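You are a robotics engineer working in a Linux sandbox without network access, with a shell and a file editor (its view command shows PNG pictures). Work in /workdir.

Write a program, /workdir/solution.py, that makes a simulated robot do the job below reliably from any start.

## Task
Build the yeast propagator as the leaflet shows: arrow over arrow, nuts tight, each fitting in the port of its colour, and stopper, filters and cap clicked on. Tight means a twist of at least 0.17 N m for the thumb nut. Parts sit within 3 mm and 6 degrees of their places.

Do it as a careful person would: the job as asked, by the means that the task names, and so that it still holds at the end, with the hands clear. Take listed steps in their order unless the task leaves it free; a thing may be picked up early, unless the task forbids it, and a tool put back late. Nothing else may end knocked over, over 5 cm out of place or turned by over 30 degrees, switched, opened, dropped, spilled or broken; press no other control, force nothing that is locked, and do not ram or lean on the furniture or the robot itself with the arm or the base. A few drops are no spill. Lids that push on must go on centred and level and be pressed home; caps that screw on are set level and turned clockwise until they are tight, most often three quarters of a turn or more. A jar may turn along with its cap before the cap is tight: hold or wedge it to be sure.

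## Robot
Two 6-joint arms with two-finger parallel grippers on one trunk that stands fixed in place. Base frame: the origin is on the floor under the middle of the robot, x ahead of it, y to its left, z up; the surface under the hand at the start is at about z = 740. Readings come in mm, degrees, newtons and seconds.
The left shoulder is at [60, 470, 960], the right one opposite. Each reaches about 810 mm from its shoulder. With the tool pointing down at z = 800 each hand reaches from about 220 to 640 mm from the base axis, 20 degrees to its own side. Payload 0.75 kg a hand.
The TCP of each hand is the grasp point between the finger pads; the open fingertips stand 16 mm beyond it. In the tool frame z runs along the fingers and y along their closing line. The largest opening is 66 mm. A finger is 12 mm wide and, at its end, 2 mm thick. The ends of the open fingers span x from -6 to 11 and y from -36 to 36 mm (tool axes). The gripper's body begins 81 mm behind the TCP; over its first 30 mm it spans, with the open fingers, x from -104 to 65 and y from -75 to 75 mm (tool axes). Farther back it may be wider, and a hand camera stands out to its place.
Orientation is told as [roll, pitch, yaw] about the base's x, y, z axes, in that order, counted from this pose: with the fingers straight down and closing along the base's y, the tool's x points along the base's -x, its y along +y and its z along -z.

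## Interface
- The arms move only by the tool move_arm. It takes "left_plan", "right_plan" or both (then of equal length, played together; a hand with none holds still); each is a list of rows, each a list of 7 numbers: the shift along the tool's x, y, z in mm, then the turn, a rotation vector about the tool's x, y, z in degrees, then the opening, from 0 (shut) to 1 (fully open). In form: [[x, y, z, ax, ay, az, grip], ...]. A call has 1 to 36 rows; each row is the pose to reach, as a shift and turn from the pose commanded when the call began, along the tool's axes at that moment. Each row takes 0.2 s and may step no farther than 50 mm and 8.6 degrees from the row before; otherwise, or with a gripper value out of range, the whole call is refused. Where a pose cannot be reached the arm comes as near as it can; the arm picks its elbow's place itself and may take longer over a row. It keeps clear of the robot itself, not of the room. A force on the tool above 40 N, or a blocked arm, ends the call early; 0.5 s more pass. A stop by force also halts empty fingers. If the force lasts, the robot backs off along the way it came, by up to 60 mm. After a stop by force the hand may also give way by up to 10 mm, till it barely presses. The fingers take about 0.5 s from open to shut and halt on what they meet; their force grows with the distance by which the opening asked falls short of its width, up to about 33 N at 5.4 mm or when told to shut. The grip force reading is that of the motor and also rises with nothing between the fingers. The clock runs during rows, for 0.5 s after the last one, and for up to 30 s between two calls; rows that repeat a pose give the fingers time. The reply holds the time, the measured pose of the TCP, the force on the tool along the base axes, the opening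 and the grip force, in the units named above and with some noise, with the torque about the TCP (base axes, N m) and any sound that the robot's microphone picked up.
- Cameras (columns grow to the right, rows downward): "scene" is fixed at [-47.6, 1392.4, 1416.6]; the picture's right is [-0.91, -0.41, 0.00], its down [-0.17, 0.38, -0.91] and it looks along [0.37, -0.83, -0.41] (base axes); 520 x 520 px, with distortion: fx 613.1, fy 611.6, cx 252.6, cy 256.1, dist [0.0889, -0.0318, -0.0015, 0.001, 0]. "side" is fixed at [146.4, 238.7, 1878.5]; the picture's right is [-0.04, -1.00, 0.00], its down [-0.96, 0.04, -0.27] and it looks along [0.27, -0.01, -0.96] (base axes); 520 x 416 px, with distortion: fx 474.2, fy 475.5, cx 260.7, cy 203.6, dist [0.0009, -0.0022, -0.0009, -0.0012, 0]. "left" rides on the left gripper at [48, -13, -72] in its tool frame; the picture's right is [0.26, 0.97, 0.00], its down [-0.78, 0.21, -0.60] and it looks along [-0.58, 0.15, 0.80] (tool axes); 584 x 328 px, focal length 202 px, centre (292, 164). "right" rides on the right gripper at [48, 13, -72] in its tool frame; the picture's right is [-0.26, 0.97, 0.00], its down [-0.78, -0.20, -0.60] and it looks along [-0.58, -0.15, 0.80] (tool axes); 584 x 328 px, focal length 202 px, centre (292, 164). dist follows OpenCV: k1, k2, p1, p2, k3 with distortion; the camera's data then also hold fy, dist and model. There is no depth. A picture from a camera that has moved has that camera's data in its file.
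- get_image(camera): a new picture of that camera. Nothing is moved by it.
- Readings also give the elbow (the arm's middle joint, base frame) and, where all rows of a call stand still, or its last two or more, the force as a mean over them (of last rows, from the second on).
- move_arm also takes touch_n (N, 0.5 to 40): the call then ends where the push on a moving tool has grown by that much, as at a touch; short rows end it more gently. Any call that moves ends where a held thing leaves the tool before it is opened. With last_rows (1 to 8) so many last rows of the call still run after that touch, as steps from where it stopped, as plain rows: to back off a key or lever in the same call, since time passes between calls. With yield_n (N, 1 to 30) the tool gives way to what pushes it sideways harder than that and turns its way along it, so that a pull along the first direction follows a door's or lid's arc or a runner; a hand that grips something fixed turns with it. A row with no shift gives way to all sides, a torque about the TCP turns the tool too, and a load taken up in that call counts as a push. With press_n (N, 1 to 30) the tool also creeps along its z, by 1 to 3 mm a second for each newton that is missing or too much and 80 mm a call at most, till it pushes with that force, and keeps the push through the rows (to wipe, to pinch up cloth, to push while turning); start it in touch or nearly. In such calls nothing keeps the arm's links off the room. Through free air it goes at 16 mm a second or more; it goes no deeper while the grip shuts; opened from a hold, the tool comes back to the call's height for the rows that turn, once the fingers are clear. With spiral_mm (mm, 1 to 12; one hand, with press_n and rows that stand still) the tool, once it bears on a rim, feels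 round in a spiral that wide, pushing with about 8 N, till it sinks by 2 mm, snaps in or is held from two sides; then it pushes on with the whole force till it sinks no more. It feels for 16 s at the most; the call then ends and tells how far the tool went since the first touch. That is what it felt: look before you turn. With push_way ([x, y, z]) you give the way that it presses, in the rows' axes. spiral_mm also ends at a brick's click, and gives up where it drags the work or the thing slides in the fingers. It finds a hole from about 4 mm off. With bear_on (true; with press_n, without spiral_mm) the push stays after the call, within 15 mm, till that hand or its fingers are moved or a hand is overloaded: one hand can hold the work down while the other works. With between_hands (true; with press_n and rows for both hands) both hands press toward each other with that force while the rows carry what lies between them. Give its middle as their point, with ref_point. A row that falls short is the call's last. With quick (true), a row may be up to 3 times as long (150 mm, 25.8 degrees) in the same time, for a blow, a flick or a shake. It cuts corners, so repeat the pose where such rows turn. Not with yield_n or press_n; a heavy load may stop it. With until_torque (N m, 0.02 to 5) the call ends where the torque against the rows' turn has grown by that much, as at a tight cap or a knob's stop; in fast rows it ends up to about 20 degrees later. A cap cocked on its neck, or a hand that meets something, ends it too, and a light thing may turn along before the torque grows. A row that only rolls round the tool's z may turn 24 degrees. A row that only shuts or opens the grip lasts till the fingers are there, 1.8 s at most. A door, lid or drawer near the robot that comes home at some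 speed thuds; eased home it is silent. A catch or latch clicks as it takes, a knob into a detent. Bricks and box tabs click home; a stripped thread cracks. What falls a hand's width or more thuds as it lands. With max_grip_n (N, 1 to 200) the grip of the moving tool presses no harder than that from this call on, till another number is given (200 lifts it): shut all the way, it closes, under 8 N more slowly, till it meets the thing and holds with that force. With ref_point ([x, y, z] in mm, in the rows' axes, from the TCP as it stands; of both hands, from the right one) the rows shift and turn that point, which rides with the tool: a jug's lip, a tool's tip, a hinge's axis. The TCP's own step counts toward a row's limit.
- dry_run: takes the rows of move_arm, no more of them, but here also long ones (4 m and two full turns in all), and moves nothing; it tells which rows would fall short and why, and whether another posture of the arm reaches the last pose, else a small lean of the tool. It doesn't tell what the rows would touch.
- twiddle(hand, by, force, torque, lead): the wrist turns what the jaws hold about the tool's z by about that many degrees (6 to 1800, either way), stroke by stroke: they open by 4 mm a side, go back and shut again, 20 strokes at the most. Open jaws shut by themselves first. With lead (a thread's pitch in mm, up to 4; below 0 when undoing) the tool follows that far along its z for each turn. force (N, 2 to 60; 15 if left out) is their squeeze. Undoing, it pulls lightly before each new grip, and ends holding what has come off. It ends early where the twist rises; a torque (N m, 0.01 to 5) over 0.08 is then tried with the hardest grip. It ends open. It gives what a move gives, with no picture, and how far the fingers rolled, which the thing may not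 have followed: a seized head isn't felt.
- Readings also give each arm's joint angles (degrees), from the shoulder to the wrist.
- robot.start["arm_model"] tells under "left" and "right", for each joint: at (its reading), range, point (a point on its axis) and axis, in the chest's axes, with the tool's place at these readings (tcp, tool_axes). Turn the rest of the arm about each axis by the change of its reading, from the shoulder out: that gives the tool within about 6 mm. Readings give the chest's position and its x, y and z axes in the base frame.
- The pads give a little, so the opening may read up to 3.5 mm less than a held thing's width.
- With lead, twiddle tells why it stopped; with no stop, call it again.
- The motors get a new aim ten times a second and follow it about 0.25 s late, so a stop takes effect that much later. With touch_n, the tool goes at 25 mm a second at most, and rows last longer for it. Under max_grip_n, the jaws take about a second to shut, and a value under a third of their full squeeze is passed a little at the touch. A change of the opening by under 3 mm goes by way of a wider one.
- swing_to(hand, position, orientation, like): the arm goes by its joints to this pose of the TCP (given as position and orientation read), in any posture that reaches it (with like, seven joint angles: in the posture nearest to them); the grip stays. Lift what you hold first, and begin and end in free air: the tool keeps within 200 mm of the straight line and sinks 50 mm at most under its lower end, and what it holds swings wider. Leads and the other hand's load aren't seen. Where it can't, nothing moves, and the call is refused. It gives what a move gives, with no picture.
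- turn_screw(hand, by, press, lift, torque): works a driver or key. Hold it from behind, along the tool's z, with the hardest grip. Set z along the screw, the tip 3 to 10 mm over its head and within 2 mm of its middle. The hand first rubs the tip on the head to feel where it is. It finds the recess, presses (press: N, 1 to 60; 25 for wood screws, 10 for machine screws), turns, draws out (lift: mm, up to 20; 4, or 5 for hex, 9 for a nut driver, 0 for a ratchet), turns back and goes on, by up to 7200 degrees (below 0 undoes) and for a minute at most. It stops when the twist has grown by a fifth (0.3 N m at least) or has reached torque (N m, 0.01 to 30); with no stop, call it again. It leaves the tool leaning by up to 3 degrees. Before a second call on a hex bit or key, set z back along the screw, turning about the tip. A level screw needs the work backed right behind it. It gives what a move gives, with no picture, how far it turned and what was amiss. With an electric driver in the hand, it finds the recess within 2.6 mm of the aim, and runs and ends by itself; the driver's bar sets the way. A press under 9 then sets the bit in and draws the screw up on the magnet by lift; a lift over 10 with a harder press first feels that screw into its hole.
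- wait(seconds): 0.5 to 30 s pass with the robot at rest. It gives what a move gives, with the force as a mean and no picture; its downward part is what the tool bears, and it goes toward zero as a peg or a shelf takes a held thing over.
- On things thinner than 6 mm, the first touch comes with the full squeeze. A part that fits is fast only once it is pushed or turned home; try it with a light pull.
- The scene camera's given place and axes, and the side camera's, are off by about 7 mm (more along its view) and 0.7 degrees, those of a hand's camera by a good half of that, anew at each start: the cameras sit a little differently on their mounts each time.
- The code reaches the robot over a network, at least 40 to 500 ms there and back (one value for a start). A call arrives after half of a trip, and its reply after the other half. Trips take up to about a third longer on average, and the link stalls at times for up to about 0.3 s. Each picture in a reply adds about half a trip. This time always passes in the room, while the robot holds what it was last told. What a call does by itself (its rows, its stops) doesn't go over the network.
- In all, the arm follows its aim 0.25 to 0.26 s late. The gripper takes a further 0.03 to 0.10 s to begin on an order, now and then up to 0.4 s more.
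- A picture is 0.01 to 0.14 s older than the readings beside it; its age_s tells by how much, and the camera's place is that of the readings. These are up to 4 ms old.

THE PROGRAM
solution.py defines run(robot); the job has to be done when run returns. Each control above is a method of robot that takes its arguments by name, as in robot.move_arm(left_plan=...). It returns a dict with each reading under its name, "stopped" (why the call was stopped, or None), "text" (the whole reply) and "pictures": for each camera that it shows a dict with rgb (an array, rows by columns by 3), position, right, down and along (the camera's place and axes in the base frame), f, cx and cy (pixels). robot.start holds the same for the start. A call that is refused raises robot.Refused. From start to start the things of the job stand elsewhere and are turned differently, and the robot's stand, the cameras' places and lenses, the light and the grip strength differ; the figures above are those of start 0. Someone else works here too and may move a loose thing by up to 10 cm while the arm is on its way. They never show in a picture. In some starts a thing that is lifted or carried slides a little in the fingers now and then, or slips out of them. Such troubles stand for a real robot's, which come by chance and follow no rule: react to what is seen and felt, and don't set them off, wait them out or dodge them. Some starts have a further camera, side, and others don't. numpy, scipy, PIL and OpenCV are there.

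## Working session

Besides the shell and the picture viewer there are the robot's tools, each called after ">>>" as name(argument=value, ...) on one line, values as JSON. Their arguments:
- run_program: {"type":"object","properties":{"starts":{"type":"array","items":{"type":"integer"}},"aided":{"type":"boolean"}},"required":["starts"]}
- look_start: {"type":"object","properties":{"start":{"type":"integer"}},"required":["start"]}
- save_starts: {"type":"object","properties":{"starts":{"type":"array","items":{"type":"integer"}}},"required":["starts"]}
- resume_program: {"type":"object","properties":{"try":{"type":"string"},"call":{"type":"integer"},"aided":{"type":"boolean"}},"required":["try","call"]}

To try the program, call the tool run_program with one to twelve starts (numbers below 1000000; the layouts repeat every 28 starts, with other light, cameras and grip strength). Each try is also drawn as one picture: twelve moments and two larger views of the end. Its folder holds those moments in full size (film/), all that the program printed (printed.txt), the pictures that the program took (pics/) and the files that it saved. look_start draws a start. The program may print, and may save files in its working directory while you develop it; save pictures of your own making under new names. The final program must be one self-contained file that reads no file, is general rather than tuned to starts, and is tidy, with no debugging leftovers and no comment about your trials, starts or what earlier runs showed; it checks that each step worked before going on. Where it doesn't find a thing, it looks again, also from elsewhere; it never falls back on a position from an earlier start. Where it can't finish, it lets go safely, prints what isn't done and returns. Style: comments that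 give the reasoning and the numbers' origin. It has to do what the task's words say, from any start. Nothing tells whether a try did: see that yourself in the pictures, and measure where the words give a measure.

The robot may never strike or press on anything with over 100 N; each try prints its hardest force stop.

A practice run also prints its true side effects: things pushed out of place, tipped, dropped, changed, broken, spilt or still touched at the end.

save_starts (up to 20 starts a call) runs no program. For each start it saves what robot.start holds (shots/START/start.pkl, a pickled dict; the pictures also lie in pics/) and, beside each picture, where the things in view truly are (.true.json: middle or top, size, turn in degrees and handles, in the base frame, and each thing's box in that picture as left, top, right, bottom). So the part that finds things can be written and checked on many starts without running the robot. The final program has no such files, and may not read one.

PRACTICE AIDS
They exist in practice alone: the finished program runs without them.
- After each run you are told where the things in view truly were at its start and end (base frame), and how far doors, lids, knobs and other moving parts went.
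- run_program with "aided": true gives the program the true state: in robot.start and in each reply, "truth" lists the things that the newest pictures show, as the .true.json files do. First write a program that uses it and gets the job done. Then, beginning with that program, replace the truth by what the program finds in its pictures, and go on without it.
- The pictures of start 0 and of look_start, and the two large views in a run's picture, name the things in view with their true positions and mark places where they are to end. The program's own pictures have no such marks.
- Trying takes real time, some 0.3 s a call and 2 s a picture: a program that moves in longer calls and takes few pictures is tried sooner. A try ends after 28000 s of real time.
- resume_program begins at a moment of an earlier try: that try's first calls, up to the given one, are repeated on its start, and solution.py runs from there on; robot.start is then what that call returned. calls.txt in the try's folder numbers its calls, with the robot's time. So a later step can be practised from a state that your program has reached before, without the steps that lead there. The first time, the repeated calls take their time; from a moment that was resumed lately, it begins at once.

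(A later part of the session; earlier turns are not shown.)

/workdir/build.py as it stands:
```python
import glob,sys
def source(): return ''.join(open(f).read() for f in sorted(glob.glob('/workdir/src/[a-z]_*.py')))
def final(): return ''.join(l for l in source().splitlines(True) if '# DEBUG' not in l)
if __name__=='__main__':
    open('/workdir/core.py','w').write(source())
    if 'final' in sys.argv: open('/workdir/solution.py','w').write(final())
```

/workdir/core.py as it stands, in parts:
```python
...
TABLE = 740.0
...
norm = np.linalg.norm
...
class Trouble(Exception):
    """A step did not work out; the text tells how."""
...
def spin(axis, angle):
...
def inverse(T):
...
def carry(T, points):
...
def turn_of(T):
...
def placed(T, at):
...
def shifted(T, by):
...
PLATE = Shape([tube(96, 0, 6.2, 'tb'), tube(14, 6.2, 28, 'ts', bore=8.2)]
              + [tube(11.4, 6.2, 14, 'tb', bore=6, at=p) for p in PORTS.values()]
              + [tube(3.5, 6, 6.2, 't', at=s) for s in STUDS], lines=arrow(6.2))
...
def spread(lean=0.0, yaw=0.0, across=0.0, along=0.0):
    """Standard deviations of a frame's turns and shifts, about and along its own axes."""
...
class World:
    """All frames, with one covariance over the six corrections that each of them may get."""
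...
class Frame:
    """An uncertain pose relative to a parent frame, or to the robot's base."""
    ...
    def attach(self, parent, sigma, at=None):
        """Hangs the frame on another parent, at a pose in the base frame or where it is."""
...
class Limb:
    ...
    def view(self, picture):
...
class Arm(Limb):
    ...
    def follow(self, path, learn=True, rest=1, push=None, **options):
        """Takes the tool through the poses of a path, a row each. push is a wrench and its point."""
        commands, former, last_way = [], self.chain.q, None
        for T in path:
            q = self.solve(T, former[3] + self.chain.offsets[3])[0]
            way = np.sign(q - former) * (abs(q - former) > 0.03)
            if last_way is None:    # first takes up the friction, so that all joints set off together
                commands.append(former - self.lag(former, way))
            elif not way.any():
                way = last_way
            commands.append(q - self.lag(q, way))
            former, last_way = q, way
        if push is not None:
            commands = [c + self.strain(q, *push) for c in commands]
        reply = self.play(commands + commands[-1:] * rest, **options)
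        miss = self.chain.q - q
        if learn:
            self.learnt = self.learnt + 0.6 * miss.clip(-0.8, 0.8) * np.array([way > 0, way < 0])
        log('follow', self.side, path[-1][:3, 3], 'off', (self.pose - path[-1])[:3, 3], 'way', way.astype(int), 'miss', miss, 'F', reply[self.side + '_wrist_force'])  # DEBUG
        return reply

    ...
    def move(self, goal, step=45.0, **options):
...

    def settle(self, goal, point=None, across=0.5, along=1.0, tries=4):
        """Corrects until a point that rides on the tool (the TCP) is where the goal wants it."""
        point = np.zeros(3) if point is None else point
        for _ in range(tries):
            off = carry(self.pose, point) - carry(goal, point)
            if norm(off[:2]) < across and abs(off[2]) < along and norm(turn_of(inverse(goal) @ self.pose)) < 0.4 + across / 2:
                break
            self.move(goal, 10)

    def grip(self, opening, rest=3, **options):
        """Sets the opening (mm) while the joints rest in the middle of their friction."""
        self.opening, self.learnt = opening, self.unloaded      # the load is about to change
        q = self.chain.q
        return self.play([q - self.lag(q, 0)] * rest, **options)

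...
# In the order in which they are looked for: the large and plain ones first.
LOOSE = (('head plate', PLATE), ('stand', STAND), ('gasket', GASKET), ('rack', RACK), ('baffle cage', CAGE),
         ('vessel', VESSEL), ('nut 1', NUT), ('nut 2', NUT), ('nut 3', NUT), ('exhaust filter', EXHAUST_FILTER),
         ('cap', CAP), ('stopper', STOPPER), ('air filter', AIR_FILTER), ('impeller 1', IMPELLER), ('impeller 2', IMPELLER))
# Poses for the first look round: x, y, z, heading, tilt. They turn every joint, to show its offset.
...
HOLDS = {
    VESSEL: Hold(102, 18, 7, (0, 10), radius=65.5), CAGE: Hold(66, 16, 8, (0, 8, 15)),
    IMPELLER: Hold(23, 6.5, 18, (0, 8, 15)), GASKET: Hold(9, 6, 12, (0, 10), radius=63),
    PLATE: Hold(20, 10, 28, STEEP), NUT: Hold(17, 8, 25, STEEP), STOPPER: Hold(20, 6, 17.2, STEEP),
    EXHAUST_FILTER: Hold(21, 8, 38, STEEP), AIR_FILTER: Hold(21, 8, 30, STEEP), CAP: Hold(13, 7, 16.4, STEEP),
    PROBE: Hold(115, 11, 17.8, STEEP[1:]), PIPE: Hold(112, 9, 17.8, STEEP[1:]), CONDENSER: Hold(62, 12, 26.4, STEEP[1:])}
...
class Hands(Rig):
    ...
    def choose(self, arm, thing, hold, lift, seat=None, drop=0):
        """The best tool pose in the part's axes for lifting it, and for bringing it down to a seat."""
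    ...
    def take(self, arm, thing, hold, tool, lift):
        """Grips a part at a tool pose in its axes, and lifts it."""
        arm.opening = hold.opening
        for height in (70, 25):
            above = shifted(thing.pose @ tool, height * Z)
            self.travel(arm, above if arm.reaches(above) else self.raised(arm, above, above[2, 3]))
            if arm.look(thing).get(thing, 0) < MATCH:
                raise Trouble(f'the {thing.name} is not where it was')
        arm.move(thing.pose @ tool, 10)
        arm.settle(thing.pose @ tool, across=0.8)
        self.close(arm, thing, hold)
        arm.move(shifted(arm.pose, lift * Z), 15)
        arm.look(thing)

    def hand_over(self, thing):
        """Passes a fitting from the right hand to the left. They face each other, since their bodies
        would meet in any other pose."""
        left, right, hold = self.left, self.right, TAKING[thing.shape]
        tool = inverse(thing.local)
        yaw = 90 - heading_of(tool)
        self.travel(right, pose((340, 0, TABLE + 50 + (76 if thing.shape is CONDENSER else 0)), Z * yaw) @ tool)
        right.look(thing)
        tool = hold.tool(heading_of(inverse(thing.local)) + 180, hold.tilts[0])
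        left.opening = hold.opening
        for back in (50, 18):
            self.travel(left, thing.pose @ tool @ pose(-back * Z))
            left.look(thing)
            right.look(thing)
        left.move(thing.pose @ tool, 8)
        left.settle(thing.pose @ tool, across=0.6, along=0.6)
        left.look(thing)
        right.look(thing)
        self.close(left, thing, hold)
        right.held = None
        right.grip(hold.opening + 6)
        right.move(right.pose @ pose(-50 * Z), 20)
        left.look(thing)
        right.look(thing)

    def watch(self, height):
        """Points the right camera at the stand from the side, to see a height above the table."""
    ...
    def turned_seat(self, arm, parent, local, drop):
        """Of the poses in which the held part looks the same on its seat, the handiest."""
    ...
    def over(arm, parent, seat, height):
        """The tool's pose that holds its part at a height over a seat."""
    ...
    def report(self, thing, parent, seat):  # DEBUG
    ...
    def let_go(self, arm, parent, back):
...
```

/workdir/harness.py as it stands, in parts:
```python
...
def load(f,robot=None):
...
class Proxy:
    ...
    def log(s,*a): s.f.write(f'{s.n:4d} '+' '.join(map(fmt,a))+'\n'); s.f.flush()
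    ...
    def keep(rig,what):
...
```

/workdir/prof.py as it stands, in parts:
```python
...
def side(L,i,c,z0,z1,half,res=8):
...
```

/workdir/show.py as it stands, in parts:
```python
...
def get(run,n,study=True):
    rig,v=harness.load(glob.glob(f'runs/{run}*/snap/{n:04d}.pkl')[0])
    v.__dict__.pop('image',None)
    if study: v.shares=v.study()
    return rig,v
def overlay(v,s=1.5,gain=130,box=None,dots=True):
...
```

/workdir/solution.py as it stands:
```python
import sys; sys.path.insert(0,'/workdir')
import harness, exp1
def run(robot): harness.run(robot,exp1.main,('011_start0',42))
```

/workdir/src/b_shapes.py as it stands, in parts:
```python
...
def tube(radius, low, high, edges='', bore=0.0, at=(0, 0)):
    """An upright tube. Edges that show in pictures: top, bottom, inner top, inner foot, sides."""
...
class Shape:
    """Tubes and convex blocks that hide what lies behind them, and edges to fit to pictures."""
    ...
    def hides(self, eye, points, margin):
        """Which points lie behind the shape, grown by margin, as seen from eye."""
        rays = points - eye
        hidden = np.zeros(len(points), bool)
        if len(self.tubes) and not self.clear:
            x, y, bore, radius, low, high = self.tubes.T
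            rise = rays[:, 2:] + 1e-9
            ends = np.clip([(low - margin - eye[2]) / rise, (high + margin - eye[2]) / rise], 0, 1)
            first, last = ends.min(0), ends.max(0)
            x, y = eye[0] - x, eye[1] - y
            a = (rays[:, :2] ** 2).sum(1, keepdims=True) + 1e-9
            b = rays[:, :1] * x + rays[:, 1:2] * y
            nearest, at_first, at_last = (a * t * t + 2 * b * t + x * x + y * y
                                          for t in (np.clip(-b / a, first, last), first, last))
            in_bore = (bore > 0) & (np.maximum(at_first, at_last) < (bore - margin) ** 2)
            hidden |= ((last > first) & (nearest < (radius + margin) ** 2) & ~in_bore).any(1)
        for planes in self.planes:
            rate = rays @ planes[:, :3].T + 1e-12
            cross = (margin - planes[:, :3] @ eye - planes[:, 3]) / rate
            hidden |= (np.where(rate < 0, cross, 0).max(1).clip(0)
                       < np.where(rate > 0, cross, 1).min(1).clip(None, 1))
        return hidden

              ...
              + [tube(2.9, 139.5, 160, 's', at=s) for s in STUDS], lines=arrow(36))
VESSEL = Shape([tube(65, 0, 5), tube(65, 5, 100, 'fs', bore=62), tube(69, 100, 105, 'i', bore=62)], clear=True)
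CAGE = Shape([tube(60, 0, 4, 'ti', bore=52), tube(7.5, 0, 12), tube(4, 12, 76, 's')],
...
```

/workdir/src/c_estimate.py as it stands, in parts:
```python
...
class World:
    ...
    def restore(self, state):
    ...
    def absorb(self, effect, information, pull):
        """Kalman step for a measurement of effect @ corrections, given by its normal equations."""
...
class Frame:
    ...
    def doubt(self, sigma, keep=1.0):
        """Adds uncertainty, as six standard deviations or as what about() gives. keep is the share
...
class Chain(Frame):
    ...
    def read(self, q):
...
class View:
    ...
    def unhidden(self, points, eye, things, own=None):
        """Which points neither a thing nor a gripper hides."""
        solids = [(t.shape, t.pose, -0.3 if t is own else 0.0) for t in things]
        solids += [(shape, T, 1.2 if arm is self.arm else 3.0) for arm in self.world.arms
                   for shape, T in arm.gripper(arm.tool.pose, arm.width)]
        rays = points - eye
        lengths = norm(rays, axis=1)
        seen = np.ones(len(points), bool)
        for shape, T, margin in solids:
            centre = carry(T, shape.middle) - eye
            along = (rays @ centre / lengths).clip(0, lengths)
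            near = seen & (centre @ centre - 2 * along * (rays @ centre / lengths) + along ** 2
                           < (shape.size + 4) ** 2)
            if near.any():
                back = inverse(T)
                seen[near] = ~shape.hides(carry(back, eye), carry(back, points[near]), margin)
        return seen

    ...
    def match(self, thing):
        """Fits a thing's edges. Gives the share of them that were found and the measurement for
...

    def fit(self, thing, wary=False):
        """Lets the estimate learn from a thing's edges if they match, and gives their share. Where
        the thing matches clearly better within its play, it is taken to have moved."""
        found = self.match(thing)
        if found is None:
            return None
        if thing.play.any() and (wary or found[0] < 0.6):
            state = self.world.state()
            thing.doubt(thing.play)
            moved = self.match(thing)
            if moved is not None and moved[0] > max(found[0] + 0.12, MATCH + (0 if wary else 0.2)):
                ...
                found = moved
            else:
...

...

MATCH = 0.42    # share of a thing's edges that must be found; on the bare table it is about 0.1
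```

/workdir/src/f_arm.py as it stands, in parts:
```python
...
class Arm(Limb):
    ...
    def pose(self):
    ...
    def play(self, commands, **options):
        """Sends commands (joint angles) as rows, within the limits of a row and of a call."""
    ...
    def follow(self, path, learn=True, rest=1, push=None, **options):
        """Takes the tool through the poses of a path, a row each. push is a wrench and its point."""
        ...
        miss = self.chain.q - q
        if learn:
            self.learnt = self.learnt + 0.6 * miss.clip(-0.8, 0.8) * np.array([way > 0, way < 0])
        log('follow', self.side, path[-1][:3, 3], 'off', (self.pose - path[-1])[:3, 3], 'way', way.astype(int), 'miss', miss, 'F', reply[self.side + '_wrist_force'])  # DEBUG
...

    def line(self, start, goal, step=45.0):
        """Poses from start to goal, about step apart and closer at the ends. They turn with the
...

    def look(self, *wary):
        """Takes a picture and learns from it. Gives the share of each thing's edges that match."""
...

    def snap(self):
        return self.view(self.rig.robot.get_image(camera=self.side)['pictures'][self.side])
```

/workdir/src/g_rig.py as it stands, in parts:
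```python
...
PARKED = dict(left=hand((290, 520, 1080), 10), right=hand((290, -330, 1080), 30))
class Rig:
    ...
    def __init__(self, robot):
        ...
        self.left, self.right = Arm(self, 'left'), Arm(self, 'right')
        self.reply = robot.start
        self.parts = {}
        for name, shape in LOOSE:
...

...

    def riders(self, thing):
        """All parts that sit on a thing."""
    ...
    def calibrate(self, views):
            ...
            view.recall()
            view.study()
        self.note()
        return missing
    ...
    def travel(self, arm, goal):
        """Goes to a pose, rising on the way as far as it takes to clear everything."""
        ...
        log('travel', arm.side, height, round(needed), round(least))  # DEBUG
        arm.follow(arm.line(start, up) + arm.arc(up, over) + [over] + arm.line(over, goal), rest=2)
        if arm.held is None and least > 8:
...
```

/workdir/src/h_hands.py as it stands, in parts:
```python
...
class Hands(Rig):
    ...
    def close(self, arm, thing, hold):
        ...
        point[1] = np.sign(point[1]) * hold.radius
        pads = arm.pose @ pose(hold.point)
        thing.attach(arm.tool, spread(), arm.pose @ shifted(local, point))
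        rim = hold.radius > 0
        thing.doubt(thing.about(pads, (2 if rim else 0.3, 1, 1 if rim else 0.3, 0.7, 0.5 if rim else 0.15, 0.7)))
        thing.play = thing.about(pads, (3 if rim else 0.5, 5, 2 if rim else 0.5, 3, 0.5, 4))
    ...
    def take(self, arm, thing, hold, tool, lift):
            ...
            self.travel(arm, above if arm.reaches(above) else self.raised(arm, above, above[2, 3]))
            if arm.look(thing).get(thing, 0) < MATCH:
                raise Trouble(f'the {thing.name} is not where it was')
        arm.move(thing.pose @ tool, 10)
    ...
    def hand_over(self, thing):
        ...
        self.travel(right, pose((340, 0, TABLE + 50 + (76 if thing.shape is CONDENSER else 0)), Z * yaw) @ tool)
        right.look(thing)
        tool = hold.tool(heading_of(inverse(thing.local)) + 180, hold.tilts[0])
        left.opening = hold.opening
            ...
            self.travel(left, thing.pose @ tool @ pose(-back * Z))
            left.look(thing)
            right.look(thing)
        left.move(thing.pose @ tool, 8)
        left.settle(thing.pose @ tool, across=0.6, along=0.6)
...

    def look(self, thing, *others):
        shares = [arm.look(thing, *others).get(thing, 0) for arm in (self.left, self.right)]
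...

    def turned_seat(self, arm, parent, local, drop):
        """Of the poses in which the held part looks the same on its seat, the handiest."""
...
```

View /workdir/v/a.png

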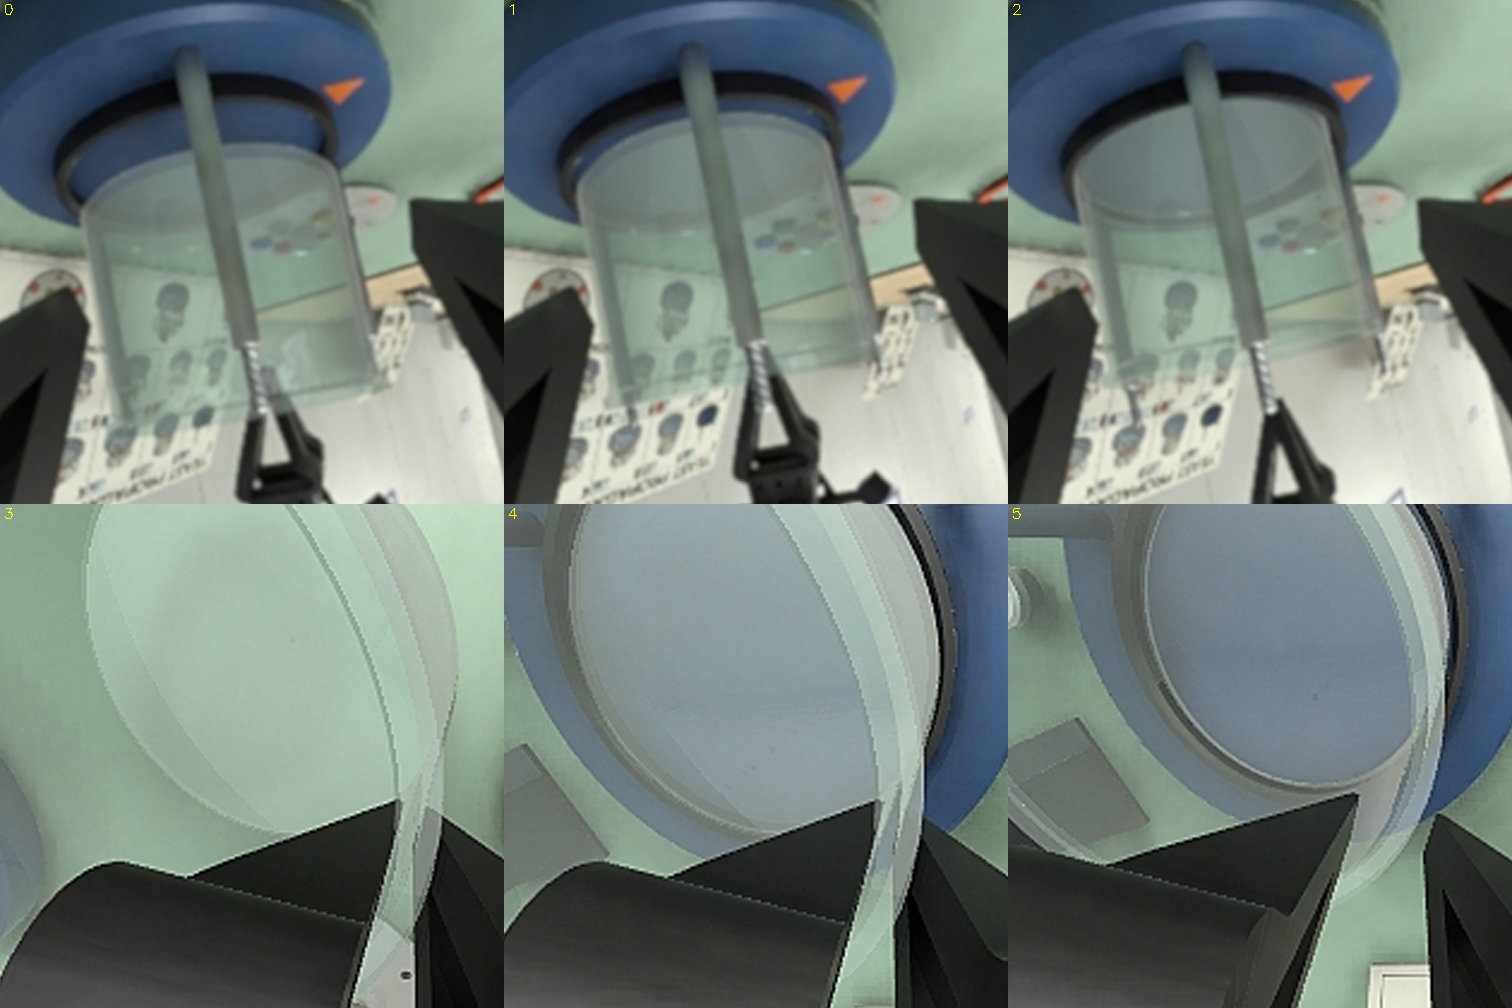

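```bash
cd /workdir; python - <<'E'
p='src/c_estimate.py'; s=open(p).read()
a=s.index("    def fit(self, thing, wary=False):"); b=s.index("MATCH = 0.42")
s=s[:a].rstrip('\n')+'''

    def fit(self, thing):
        """Lets the estimate learn from a thing's edges if they match, and gives their share."""
        found = self.match(thing)
        if found is not None and found[0] > MATCH:
            self.world.absorb(*found[1:])
        return found and found[0]

    def nearness(self, thing):
        """How large a thing is in the picture; 0 if it is too far or behind the camera."""
        camera, size = self.arm.camera.pose, thing.shape.size
        ray = thing.middle - camera[:3, 3]
        return size / norm(ray) * (len(thing.shape.edges) > 0 and norm(ray) < 420 + size and ray @ camera[:3, 2] > -size)


def track(views, thing, wary):
    """Fits a thing to pictures of one moment, and gives the mean share of its edges that match. If
    it matches clearly better within its play, it is taken to have moved."""
    def attempt(order):
        shares = [share for share in (view.fit(thing) for view in order) if share is not None]
        return np.mean(shares) if shares else None, world.state()

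    world = thing.world
    start = world.state()
    share, state = attempt(views)
    if share is not None and thing.play.any() and (wary or share < 0.6):
        needed = max(share + 0.1, MATCH + (0.05 if wary else 0.2))
        for order in itertools.permutations(views):
            world.restore(start)
            thing.doubt(thing.play)
            before = thing.pose  # DEBUG
            moved = attempt(order)
            if (moved[0] or 0) > needed:
                log('moved', thing.name, share, moved[0], (thing.pose - before)[:3, 3], turn_of(thing.pose @ inverse(before)))  # DEBUG
                needed = moved[0]
                share, state = moved
        world.restore(state)
    return share


def study(views, wary=()):
    """Fits all things in view, the largest first. Gives the shares of their edges that match."""
    near = {thing: [view for view in views if view.nearness(thing)] for thing in views[0].world.things}
    order = sorted(near, key=lambda thing: -max(view.nearness(thing) for view in views))
    shares = {thing: track(near[thing], thing, thing in wary) for thing in order}
    return {thing: share for thing, share in shares.items() if share is not None}


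'''+s[b:]
s=s.replace("solids = [(t.shape, t.pose, -0.3 if t is own else 0.0) for t in things]","solids = [(t.shape, t.pose, -0.3 if t is own else 0.0) for t in things if t is own or not t.shape.clear]")
open(p,'w').write(s)

p='src/b_shapes.py'; s=open(p).read()
s=s.replace("""        if len(self.tubes) and not self.clear:
            x, y, bore, radius, low, high = self.tubes.T
""","""        if len(self.tubes):
            x, y, bore, radius, low, high = self.tubes[:1 if self.clear else None].T
""")
s=s.replace("VESSEL = Shape([tube(65, 0, 5), ","VESSEL = Shape([tube(65, 0, 5, 'b'), ")
open(p,'w').write(s)

p='src/f_arm.py'; s=open(p).read()
a=s.index("    def look(self, *wary):"); b=s.index("    def snap(self):")
s=s[:a]+s[b:]
s=s.replace('''        if learn:
            self.learnt''','''        if norm((self.pose - path[-1])[:3, 3]) > 30:
            raise Trouble(f'the {self.side} arm fell short of its goal')
        if learn:
            self.learnt''')
open(p,'w').write(s)

p='src/g_rig.py'; s=open(p).read()
s=s.replace("            view.study()\n","            study([view])\n")
s=s.replace('''    def riders(self, thing):''','''    def look(self, arms, *wary):
        """Takes pictures and learns from them. Gives the share of the first wary thing's edges
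        that match."""
        views = [arm.snap() for arm in arms]
        keep(self, (views, wary))  # DEBUG
        shares = study(views, wary)
        log('look', ''.join(a.side[0] for a in arms), ' '.join(f'{t.name}:{s:.2f}' for t, s in shares.items() if t in wary or s < .4))  # DEBUG
        return shares.get(wary[0], 0.0) if wary else 0.0

    def riders(self, thing):''')
s=s.replace('''        arm.follow(arm.line(start, up)''','''        if least < min(needed, 3) - 3:
            raise Trouble(f'the {arm.side} arm finds no free way')
        arm.follow(arm.line(start, up)''')
s=s.replace("        self.reply = robot.start\n","        self.both = self.left, self.right\n        self.reply = robot.start\n")
open(p,'w').write(s)

p='src/h_hands.py'; s=open(p).read()
s=s.replace("if arm.look(thing).get(thing, 0) < MATCH:","if self.look([arm], thing) < MATCH:")
s=s.replace("        arm.look(thing)\n","        self.look([arm], thing)\n")
s=s.replace("        right.look(thing)\n        tool = hold","        self.look([right], thing)\n        tool = hold")
s=s.replace("            left.look(thing)\n            right.look(thing)\n","            self.look(self.both, thing)\n")
s=s.replace("        left.look(thing)\n        right.look(thing)\n","        self.look(self.both, thing)\n")
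a=s.index("    def look(self, thing, *others):"); b=s.index("    def turned_seat")
s=s[:a]+'''    def park(self, arm):
        if norm((arm.pose - PARKED[arm.side])[:3, 3]) > 30:
            self.travel(arm, PARKED[arm.side])

'''+s[b:]
s=s.replace('''        pads = arm.pose @ pose(hold.point)
''','''        pads = arm.pose @ pose(hold.point)
        if thing.shape is VESSEL:   # it swings until its wall, 4 mm inside the flange, meets a fingertip
            local, point = spin(X, -9 * np.sign(point[1])) @ shifted(local, point - hold.point), hold.point
''')
open(p,'w').write(s)

s=open('show.py').read()
s=s.replace('''    rig,v=harness.load(glob.glob(f'runs/{run}*/snap/{n:04d}.pkl')[0])
    v.__dict__.pop('image',None)
    if study: v.shares=v.study()
    return rig,v''','''    f=glob.glob(f'runs/{run}*/snap/{n:04d}.pkl'); k=-1
    if not f: f=glob.glob(f'runs/{run}*/snap/{n+1:04d}.pkl'); k=0
    rig,x=harness.load(f[0]); vs,wary=x if isinstance(x,tuple) else ([x],())
    for v in vs: v.__dict__.pop('image',None)
    if study: rig.shares=c.study(vs,wary)
    return rig,vs[k]''')
open('show.py','w').write(s)
E
python build.py; python - <<'E'
import harness,core as c,numpy as np
# sign of the vessel's swing, from the earlier try
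rig,v=harness.load('runs/013_start0/snap/0051.pkl'); t=rig.parts['vessel']; print('before',t.local[:3,2], c.carry(t.local,102*c.Z))
rig,v=harness.load('runs/013_start0/snap/0057.pkl'); t=rig.parts['vessel']; print('after',t.local[:3,2], c.carry(t.local,102*c.Z))
print(c.spin(c.X,9)[:3,:3]@[0,0,-1], c.spin(c.X,9)[:3,:3]@[0,-65.5,0])
E
```

```text
before [-0. -0. -1.] [  1.71 -65.5   -1.53]
after [-0.01 -0.18 -0.98] [  3.57 -64.51   6.35]
[ 0.    0.16 -0.99] [  0.   -64.69 -10.25]
```

```bash
cd /workdir; sed -i 's/spin(X, -9 \* np.sign(point\[1\]))/spin(X, 10 * np.sign(point[1]))/' src/h_hands.py; python build.py
cat > exp1.py <<'E'
import core as c, numpy as np
from core import *
def put(job,name,parent,local,mouth,lift,watch,early=0):
    t=job.parts[name]; arm=job.left; h=HOLDS[t.shape]
    job.park(job.right)
    cost,tool=job.choose(arm,t,h,lift,parent.pose@shifted(local,early*Z),mouth+10-early)
    job.take(arm,t,h,tool,lift)
    c.log('inhand',inverse(t.local)[:3,3]-tool[:3,3],turn_of(t.local@tool))
    seat=shifted(job.turned_seat(arm,parent,shifted(local,early*Z),mouth+10-early),-early*Z)
    job.travel(arm,job.over(arm,parent,seat,mouth+25))
    job.watch(watch)
    for hh in (mouth+12,mouth+4):
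        job.look(job.both,t); job.report(t,parent,seat)
        arm.move(job.over(arm,parent,seat,hh),8)
    job.look(job.both,t); job.report(t,parent,seat)
    arm.move(job.over(arm,parent,seat,max(early,mouth-8)),4,learn=False); job.report(t,parent,seat)
    arm.move(job.over(arm,parent,seat,early or -3),8,learn=False); job.report(t,parent,seat)
    job.look(job.both,t); job.report(t,parent,seat)
    job.let_go(arm,parent,45)
    t.attach(parent,spread(.5,2,1,1.5),parent.pose@seat); t.play=spread(2,3,2,5)
    job.look(job.both,t); job.report(t,parent,seat)
    c.keep(job,name)
def main(robot,job):
    job.__class__=c.Hands; job.both=job.left,job.right
    for a in job.world.arms: a.unloaded=a.learnt
    P=job.parts
    put(job,'vessel',job.stand,pose(36*Z),8,60,150)
    put(job,'baffle cage',job.stand,pose(41*Z,45*Z),100,40,170)
    put(job,'impeller 1',P['baffle cage'],pose(12*Z,-15*Z),68,40,170,16)
E
```

```text
(no output)
```

>>> resume_program(try="011_start0", call=42)

```text
start 0: the program ran to its end; ended at 212 s after 85 calls; force stops 0; side effects: none; picture: runs/014_start0/film.png
truly, at the start (base frame, mm): propagator stand middle [506.0, 259.0, 821.0], turned -90.0 degrees; culture vessel middle [353.0, 445.0, 792.0], turned -90.0 degrees; baffle cage middle [323.0, 101.0, 782.0], turned -88.0 degrees; impeller middle [338.0, -29.0, 754.0], turned -86.0 degrees; impeller middle [332.0, -107.0, 754.0], turned -102.0 degrees; vessel gasket middle [344.0, 644.0, 746.0], turned -73.0 degrees; head plate middle [559.0, 513.0, 754.0], turned -85.0 degrees; acidity probe middle [573.0, 93.0, 820.0], turned -77.0 degrees; oxygen probe middle [584.0, 48.0, 820.0], turned -77.0 degrees; temperature probe middle [594.0, 3.0, 820.0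], turned -77.0 degrees; air pipe middle [604.0, -42.0, 815.0], turned -77.0 degrees; sample pipe middle [615.0, -87.0, 815.0], turned -77.0 degrees; exhaust condenser middle [625.0, -131.0, 867.0], turned -77.0 degrees; thumb nut middle [422.0, 12.0, 752.0], turned 7.0 degrees; thumb nut middle [422.0, -76.0, 752.0], turned -9.0 degrees; thumb nut middle [501.0, -220.0, 752.0], turned 8.0 degrees
truly, at the end (base frame, mm): propagator stand middle [506.0, 259.0, 821.0], turned -90.0 degrees; culture vessel middle [506.0, 259.0, 826.0], turned -120.0 degrees; baffle cage middle [506.0, 260.0, 821.0], turned -90.0 degrees; impeller middle [506.0, 260.0, 805.0], turned -29.0 degrees; impeller middle [332.0, -107.0, 754.0], turned -102.0 degrees; vessel gasket middle [344.0, 644.0, 746.0], turned -73.0 degrees; head plate middle [559.0, 513.0, 754.0], turned -85.0 degrees; acidity probe middle [573.0, 93.0, 820.0], turned -77.0 degrees; oxygen probe middle [584.0, 48.0, 820.0], turned -77.0 degrees; temperature probe middle [594.0, 3.0, 820.0], turned -77.0 degrees; air pipe middle [604.0, -42.0, 815.0], turned -77.0 degrees; sample pipe middle [615.0, -87.0, 815.0], turned -77.0 degrees; exhaust condenser middle [625.0, -131.0, 867.0], turned -77.0 degrees; thumb nut middle [422.0, 12.0, 752.0], turned 7.0 degrees; thumb nut middle [422.0, -76.0, 752.0], turned -9.0 degrees; thumb nut middle [501.0, -220.0, 752.0], turned 8.0 degrees
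```

```bash
cd /workdir; ./lg 014
```

```text
 42 choose left vessel [0.1]
 42 travel left 0 20 49
 43 follow left [347.29 514.85 910.] off [-1.09 1.58 -0.16] F [0.6 0.4 1.8]
 44 look l vessel:0.85
 44 travel left 0 3 5
 45 follow left [347.37 514.81 865.] off [0.72 -0.83 -0.59] F [0.1 -0.5 2.4]
 46 moved stand 0.57 0.74 [2.31 -3.29 0.] [0. 0. -0.]
 46 look l vessel:0.74
 47 follow left [347.39 514.8 840.] off [1. -0.43 0.44] F [0.6 -1.1 2.5]
 48 follow left [347.39 514.8 840.] off [0.22 0.31 0.47] F [4.9 -0.6 -2.4]
 49 closed left vessel 5.3 32.8 at [-0.75 -65.61 0.76]
 50 follow left [347.64 514.92 900.6] off [-1.57 0.56 -1.71] F [0.4 -0.1 -9.1]
 51 look l vessel:0.75
 51 inhand [-0.61 1. 0.68] [-8.07 0.63 -0.65]
 51 seat vessel 0.08
 51 travel left 1019.22 9 11
 52 follow left [537.62 321.42 909.68] off [-1.92 0.74 -5.79] F [0.3 -0.6 -2.6]
 52 watch 160
 52 travel right 0 20 50
 53 follow right [429.11 125.68 935.] off [-3.92 0.54 1.01] F [-2.9 -4.2 0.6]
 55 moved stand 0.38 0.74 [-2.68 3.76 -0.] [-0. -0. 0.06]
 55 moved stand 0.74 0.74 [-2.68 3.77 -0.] [-0. -0. 0.06]
 55 look lr vessel:0.72
 55 OFFSET vessel [0.45 2.04 26.18] [-0.05 -1.19 -0.23] sd [0.05 0.11 0.54 0.15 0.1 0.14] w 4.4
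 56 follow left [535.21 324.84 896.5] off [0.18 1.69 -3.85] F [9.2 -2.3 -4.7]
 58 look lr vessel:0.69
 58 OFFSET vessel [1.56 -1.5 16.59] [0.08 -0.71 0.12] sd [0.04 0.09 0.52 0.13 0.09 0.12] w 4.4
 59 follow left [535.18 324.89 888.54] off [-0.57 0.03 -1.13] F [9.6 -2.4 -4.8]
 61 look lr vessel:0.68
 61 OFFSET vessel [0.59 0.32 11.47] [-0.09 -0.12 -0.28] sd [0.04 0.08 0.52 0.11 0.08 0.11] w 4.4
 62 follow left [535.18 324.91 876.51] off [-0.15 -0.55 -1.69] F [2.9 0.6 0.6]
 62 OFFSET vessel [0.18 0.71 -1.61] [0.06 0.07 -0.41] sd [0.04 0.08 0.52 0.18 0.16 0.17] w 4.4
 63 follow left [535.18 324.91 873.51] off [0.35 -0.24 1.1] F [2.1 -0.4 6.9]
 63 OFFSET vessel [-0.27 0.01 -1.93] [-0.05 0.17 -0.4] sd [0.04 0.08 0.52 0.18 0.16 0.17] w 4.4
 65 look lr vessel:0.5
 65 OFFSET vessel [-0.68 -0.09 -1.88] [-0.12 0.18 -0.41] sd [0.03 0.07 0.51 0.1 0.07 0.1] w 4.4
 67 follow left [535.08 324.52 919.71] off [0.66 0.08 0.72] F [0.8 -1.2 -3.2]
 69 look lr vessel:0.66
 69 OFFSET vessel [-1.12 1.16 -2.67] [0.24 0.67 -0.1] sd [0.08 0.12 1.99 0.14 0.14 0.16] w 16.5
 69 CHECKPOINT vessel t 115.5 real 47
 69 travel right 0 20 50
 70 follow right [290. -330. 1080.] off [1.85 0.67 0.97] F [3.1 2.6 1.8]
 70 choose left baffle cage [1.57 2.56]
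 70 travel left 966.0 20 40
 71 follow left [330.07 103.13 876.] off [-0.78 -0.45 -0.36] F [0.7 -1.5 2.7]
 72 look l baffle cage:0.9
 72 travel left 0 4 6
 73 follow left [330.03 103.22 831.] off [0.19 0.89 0.33] F [-0.1 -0.9 2.0]
 74 look l baffle cage:0.93
 75 follow left [330.03 103.24 806.] off [0.35 0.31 -0.23] F [0.6 -1.4 2.4]
 76 closed left baffle cage 7.4 33.0 at [-0.22 -0.37 -0.72]
 77 follow left [330.19 103.64 845.27] off [-0.85 1.27 -2.64] F [-0.3 -0.1 -5.9]
 78 look l baffle cage:0.92
 78 inhand [-0.02 0.1 -0.46] [0.13 -0.1 0.02]
 78 seat baffle cage 1.85
 78 travel left 993.26 17 19
 79 follow left [512.57 263.11 971.54] off [0.39 2.21 -3.37] F [1.3 -0.8 0.2]
 79 watch 160
 79 travel right 0 20 50
 80 follow right [427.42 128.73 955.] off [1.6 -0.82 -1.5] F [-4.7 -6.6 1.2]
 82 look lr baffle cage:0.77
 82 OFFSET baffle cage [-1.12 -1.72 120.73] [-0.27 -0.24 -0.01] sd [0.13 0.13 0.11 0.13 0.14 0.16] w 7.4
 83 follow left [512.73 262.91 958.54] off [0.32 -0.12 -0.57] F [0.4 -0.3 0.7]
 85 look lr baffle cage:0.75
 85 OFFSET baffle cage [-0.29 0.21 111.8] [-0.32 0.07 0.04] sd [0.1 0.11 0.1 0.11 0.12 0.13] w 7.4
 86 follow left [512.77 262.84 950.55] off [-0.31 0.54 -1.05] F [7.6 -3.8 -2.4]
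 88 look lr baffle cage:0.77
 88 OFFSET baffle cage [-0.03 -0.09 103.32] [0.06 -0.14 -0.08] sd [0.09 0.09 0.09 0.1 0.11 0.12] w 7.4
 89 follow left [512.76 262.84 938.57] off [-0.31 1.02 1.1] F [0.4 0.7 1.0]
 89 OFFSET baffle cage [-0.72 -0.68 93.09] [0.22 0.18 -0.12] sd [0.09 0.1 0.09 0.17 0.17 0.18] w 7.4
 90 follow left [512.76 262.84 843.57] off [0.54 0.3 0.72] F [1.1 -1.1 2.5]
 90 OFFSET baffle cage [-0.86 0.24 -2.28] [0.05 0.23 -0.07] sd [0.1 0.11 0.1 0.31 0.3 0.29] w 7.4
 92 look lr baffle cage:0.82
 92 OFFSET baffle cage [-0.97 0.67 -1.83] [0.09 0.35 -0.08] sd [0.08 0.09 0.08 0.07 0.07 0.1] w 7.4
 94 follow left [513.07 263.46 888.89] off [-0.67 0.06 0.81] F [1.1 0.0 -3.2]
 96 look lr baffle cage:0.81
 96 OFFSET baffle cage [-0.88 0.87 -1.86] [0.2 0.05 0.03] sd [0.14 0.15 0.18 0.09 0.09 0.16] w 17.4
 96 CHECKPOINT baffle cage t 160.5 real 92
 96 travel right 0 20 50
 97 follow right [290. -330. 1080.] off [0.65 0.63 0.76] F [4.0 2.3 1.1]
 97 choose left impeller 1 [1.4 8.47]
 97 travel left 932.5 11 16
 98 follow left [345.96 -28.36 842.5] off [-0.8 -0.12 -2.6] F [1.2 -2.8 2.5]
 99 look l impeller 1:0.88
 99 travel left 0 12 14
 100 follow left [345.98 -28.34 797.5] off [0.14 1.03 -0.02] F [1.3 -2.2 2.6]
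 101 moved impeller 1 0.79 0.9 [-0.53 0.54 0.] [0. 0. -1.42]
 101 look l impeller 1:0.9
 102 follow left [345.68 -28.01 772.5] off [0.57 1.25 -1.93] F [1.3 -3.0 1.9]
 103 follow left [345.68 -28.01 772.5] off [1.03 0.02 0.78] F [-5.9 9.9 1.5]
 104 follow left [345.68 -28.01 772.5] off [-0.6 0.7 -1.15] F [6.9 -12.9 -3.8]
 105 follow left [345.68 -28.01 772.5] off [1.78 -2.03 2.65] F [6.5 -11.1 -3.4]
 106 follow left [345.68 -28.01 772.5] off [0.34 0.52 -0.29] F [2.2 -2.2 1.9]
 107 closed left impeller 1 16.7 32.8 at [0.16 -0.4 2.]
 108 follow left [346.09 -28.05 814.51] off [0.39 0.38 -1.33] F [-0.1 -0.3 -3.5]
 109 moved impeller 1 0.71 0.84 [-0.73 1.72 3.91] [3. 0.86 0.07]
 109 look l impeller 1:0.84
 109 inhand [-0.07 0.37 -1.66] [0.07 3.16 -0.43]
 109 seat impeller 1 5.5
 109 travel left 963.77 10 12
 110 follow left [515.12 264.4 914.98] off [-0.31 1.9 -0.43] F [0.7 -0.6 1.4]
 110 watch 160
 110 travel right 0 20 50
 111 follow right [427.4 128.72 955.] off [-0.22 -0.08 -0.27] F [-3.4 -6.6 1.5]
 113 moved impeller 1 0.59 0.72 [4.61 -1.67 -3.41] [-2.06 -4.71 -0.31]
 113 look lr impeller 1:0.72
 113 OFFSET impeller 1 [0.2 4.28 88.31] [4.76 -2.21 0.08] sd [0.4 0.51 0.27 0.32 0.22 0.2] w 16.7
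 114 follow left [513.45 264.82 905.35] off [0.61 1.19 -0.27] F [-5.9 3.4 -1.8]
 116 look lr impeller 1:0.74
 116 OFFSET impeller 1 [-0.93 0.89 80.26] [0. -0.17 0.11] sd [0.32 0.36 0.2 0.23 0.18 0.16] w 16.7
 117 follow left [513.46 264.77 897.41] off [0.12 0.41 0.41] F [2.0 0.3 2.7]
 119 look lr impeller 1:0.7
 119 OFFSET impeller 1 [-0.06 0.36 72.77] [0.02 0.04 -0.09] sd [0.28 0.3 0.18 0.19 0.15 0.14] w 16.7
 120 follow left [513.51 264.75 885.41] off [0.73 -0.04 1.68] F [0.6 -0.8 3.2]
 120 OFFSET impeller 1 [0.09 0.84 61.67] [0.18 -0.09 -0.19] sd [0.28 0.3 0.18 0.22 0.19 0.18] w 16.7
 121 follow left [513.63 264.67 841.41] off [-0.19 0.07 0.33] F [0.7 -1.5 2.5]
 121 OFFSET impeller 1 [-0.03 -0.15 16.33] [0.07 -0.06 0.11] sd [0.28 0.3 0.18 0.28 0.26 0.27] w 16.7
 123 moved baffle cage 0.58 0.77 [-1.03 1.02 0.01] [-0.98 -0.41 0.17]
 123 moved baffle cage 0.77 0.81 [-1.03 0.85 0.06] [-0.01 -0.02 0.06]
 123 moved impeller 1 0.56 0.66 [-3.49 1.17 2.31] [1.29 2.91 0.3]
 123 look lr impeller 1:0.66
 123 OFFSET impeller 1 [-0.35 -2.22 19.04] [-2.83 1.38 0.4] sd [0.4 0.43 0.24 0.26 0.16 0.39] w 16.7
 125 follow left [513.16 264.85 886.42] off [0.27 -0.48 -0.69] F [0.4 0.4 -4.5]
 127 look lr impeller 1:0.81
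 127 OFFSET impeller 1 [-0.14 -0.9 0.78] [-0.38 0.12 0.67] sd [0.36 0.37 0.23 0.18 0.15 0.29] w 26.6
 127 CHECKPOINT impeller 1 t 211.3 real 149
 127 END t 211.3 real 149
```

```bash
cd /workdir; python show.py 014_start0 109,112,113,118,119,122 "crop=impeller 1" dots=2 pad=1.4
```

```text
(no output)
```

View /workdir/v/a.png

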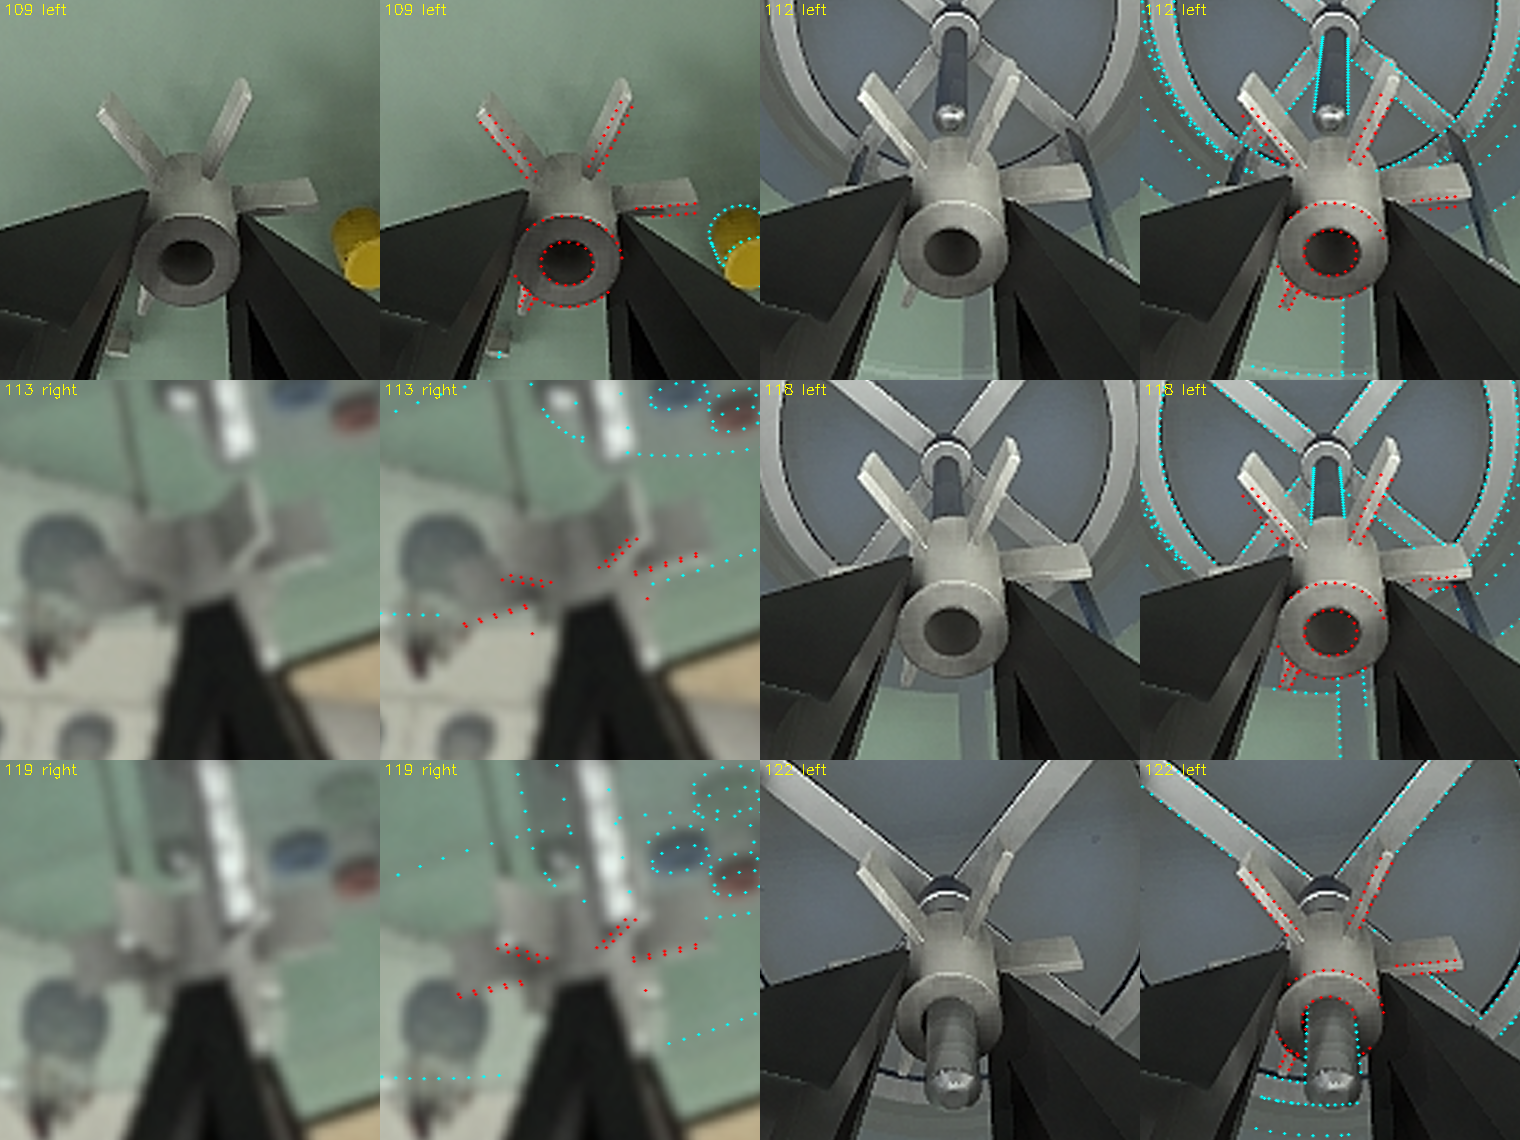

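```bash
cd /workdir; python - <<'E'
p='src/c_estimate.py'; s=open(p).read()
a=s.index("def track(views"); b=s.index("def study(views")
s=s[:a]+'''def track(views, thing, wary):
    """Fits a thing to pictures of one moment, and gives the mean share of its edges that match. If
    it matches badly, and clearly better within its play, it is taken to have moved."""
    def attempt(order):
        shares = {view.arm.tool: view.fit(thing) for view in order}
        shares = {tool: share for tool, share in shares.items() if share is not None}
        # The camera of the hand that holds it sees at once whether it has slid.
        return shares and (np.mean(list(shares.values())), shares.get(thing.parent), world.state())

    world = thing.world
    thing.doubt(thing.play * wary / 10)
    start = world.state()
    if not (first := attempt(views)):
        return None
    share, in_hand, state = first
    if thing.play.any() and (in_hand or share) < (0.65 if wary else 0.45):
        needed = max(share + 0.12, 0.5 if wary else 0.75)
        for order in itertools.permutations(views):
            world.restore(start)
            thing.doubt(thing.play)
            before = thing.pose  # DEBUG
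            if (moved := attempt(order)) and moved[0] > needed:
                log('moved', thing.name, share, moved[0], (thing.pose - before)[:3, 3], turn_of(thing.pose @ inverse(before)))  # DEBUG
                needed = share = moved[0]
                state = moved[2]
        world.restore(state)
    return share


'''+s[b:]
open(p,'w').write(s)

p='src/f_arm.py'; s=open(p).read()
s=s.replace("        commands, former, last_way = [], self.chain.q, None\n","        commands, former, last_way, latest = [], self.chain.q, None, np.zeros(6)\n")
s=s.replace("            former, last_way = q, way\n","            former, last_way, latest = q, way, np.where(way, way, latest)\n")
s=s.replace("np.array([way > 0, way < 0])","np.array([latest > 0, latest < 0])").replace("'way', way.astype(int)","'way', latest.astype(int)")
a=s.index("    def settle("); b=s.index("    def grip(")
s=s[:a]+'''    def come_down(self, goal, run=8.0, **options):
        """Reaches a pose from straight above, so that friction holds back the joints the same way
        each time and what was learnt about it applies."""
        top = shifted(goal, max(run, (self.pose - goal)[2, 3] - 4) * Z)
        return self.follow(self.line(self.pose, top, 10) + [top] + self.line(top, goal, 8), **options)

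    def settle(self, goal, across, along, tries=3):
        """Comes down to a pose until the tool is there to within so many mm."""
        for _ in range(tries):
            self.come_down(goal)
            off = (self.pose - goal)[:3, 3]
            if norm(off[:2]) < across and abs(off[2]) < along:
                break

'''+s[b:]
open(p,'w').write(s)

p='src/b_shapes.py'; s=open(p).read()
open(p,'w').write(s)

p='src/h_hands.py'; s=open(p).read()
s=s.replace('''        arm.move(thing.pose @ tool, 10)
        arm.settle(thing.pose @ tool, across=0.8)
''','''        arm.settle(thing.pose @ tool, 1.5, 1.5)
''')
s=s.replace('''        left.move(thing.pose @ tool, 8)
        left.settle(thing.pose @ tool, across=0.6, along=0.6)
''','''        left.settle(thing.pose @ tool, 1.0, 0.8)
''')
s+='''
    def free_spot(self, thing):
        """A place on the table, clear of other things, that both hands reach."""
        points = np.vstack([carry(t.pose, t.shape.skin) for t in self.world.things if t is not thing])
        spots = np.mgrid[290:400:15, -30:170:15, TABLE:TABLE + 1].reshape(3, -1).T
        gaps = np.array([norm(points[:, :2] - spot[:2], axis=1).min() for spot in spots])
        far = np.max([norm(spots - self.left.shoulder, axis=1), norm(spots - self.right.shoulder, axis=1) - 60], 0)
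        return pose(spots[(gaps.clip(0, 65) - far / 5).argmax()])

    def relay(self, thing, hold):
        """The right hand sets a part down where the left one reaches it well."""
        arm, spot = self.right, self.free_spot(thing)
        self.park(self.left)
        cost, tool = self.choose(arm, thing, hold, 45, spot, 45)
        self.take(arm, thing, hold, tool, 45)
        table = Frame(World(), None, np.eye(4), spread())
        seat = self.turned_seat(arm, table, spot, 45)
        self.travel(arm, self.over(arm, table, seat, 25))
        self.look([arm], thing)
        arm.come_down(self.over(arm, table, seat, 6))
        arm.move(self.over(arm, table, seat, -1.5), 3, learn=False)
        self.let_go(arm, None, 45)
        thing.attach(None, spread(0, 1, 1, 0), placed(seat, (*thing.pose[:2, 3], TABLE)))
        thing.play = spread(0, 3, 4, 0)
        self.look([arm], thing)
        self.park(arm)
'''
open(p,'w').write(s)
E
python build.py
cat > exp1.py <<'E'
import core as c, numpy as np
from core import *
def hover(job,name,parent,local,mouth,lift,watch,early=0):
    t=job.parts[name]; arm=job.left; h=HOLDS[t.shape]
    job.park(job.right)
    cost,tool=job.choose(arm,t,h,lift,parent.pose@shifted(local,early*Z),mouth+10-early)
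    if cost>8 and not h.radius and t.shape not in (PLATE,):
        job.relay(t,h)
        cost,tool=job.choose(arm,t,h,lift,parent.pose@shifted(local,early*Z),mouth+10-early)
    job.take(arm,t,h,tool,lift)
    c.log('inhand',inverse(t.local)[:3,3]-tool[:3,3],turn_of(t.local@tool))
    seat=shifted(job.turned_seat(arm,parent,shifted(local,early*Z),mouth+10-early),-early*Z)
    job.travel(arm,job.over(arm,parent,seat,mouth+25))
    job.watch(watch)
    for hh in (mouth+12,mouth+4):
        job.look(job.both,t); job.report(t,parent,seat)
        arm.come_down(job.over(arm,parent,seat,hh))
    job.look(job.both,t); job.report(t,parent,seat)
    return t,arm,seat
def put(job,name,parent,local,mouth,lift,watch,early=0,deep=-3):
    t,arm,seat=hover(job,name,parent,local,mouth,lift,watch,early)
    arm.move(job.over(arm,parent,seat,max(early,mouth-8)),4,learn=False); job.report(t,parent,seat)
    arm.move(job.over(arm,parent,seat,early or deep),8,learn=False); job.report(t,parent,seat)
    job.look(job.both,t); job.report(t,parent,seat)
    job.let_go(arm,parent,45)
    t.attach(parent,spread(.5,2,1,1.5),parent.pose@seat); t.play=spread(2,3,2,5)
    job.look(job.both,t); job.report(t,parent,seat)
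    c.keep(job,name)
def main(robot,job):
    P=job.parts
    put(job,'impeller 2',P['baffle cage'],pose(40*Z,-15*Z),40,40,170)
    put(job,'gasket',job.stand,pose(131*Z),12,50,170)
    put(job,'head plate',job.stand,pose(143*Z),20,50,170,deep=-6)
E
sed -i "s/('011_start0',42)/('014_start0',127)/" solution.py
```

```text
(no output)
```

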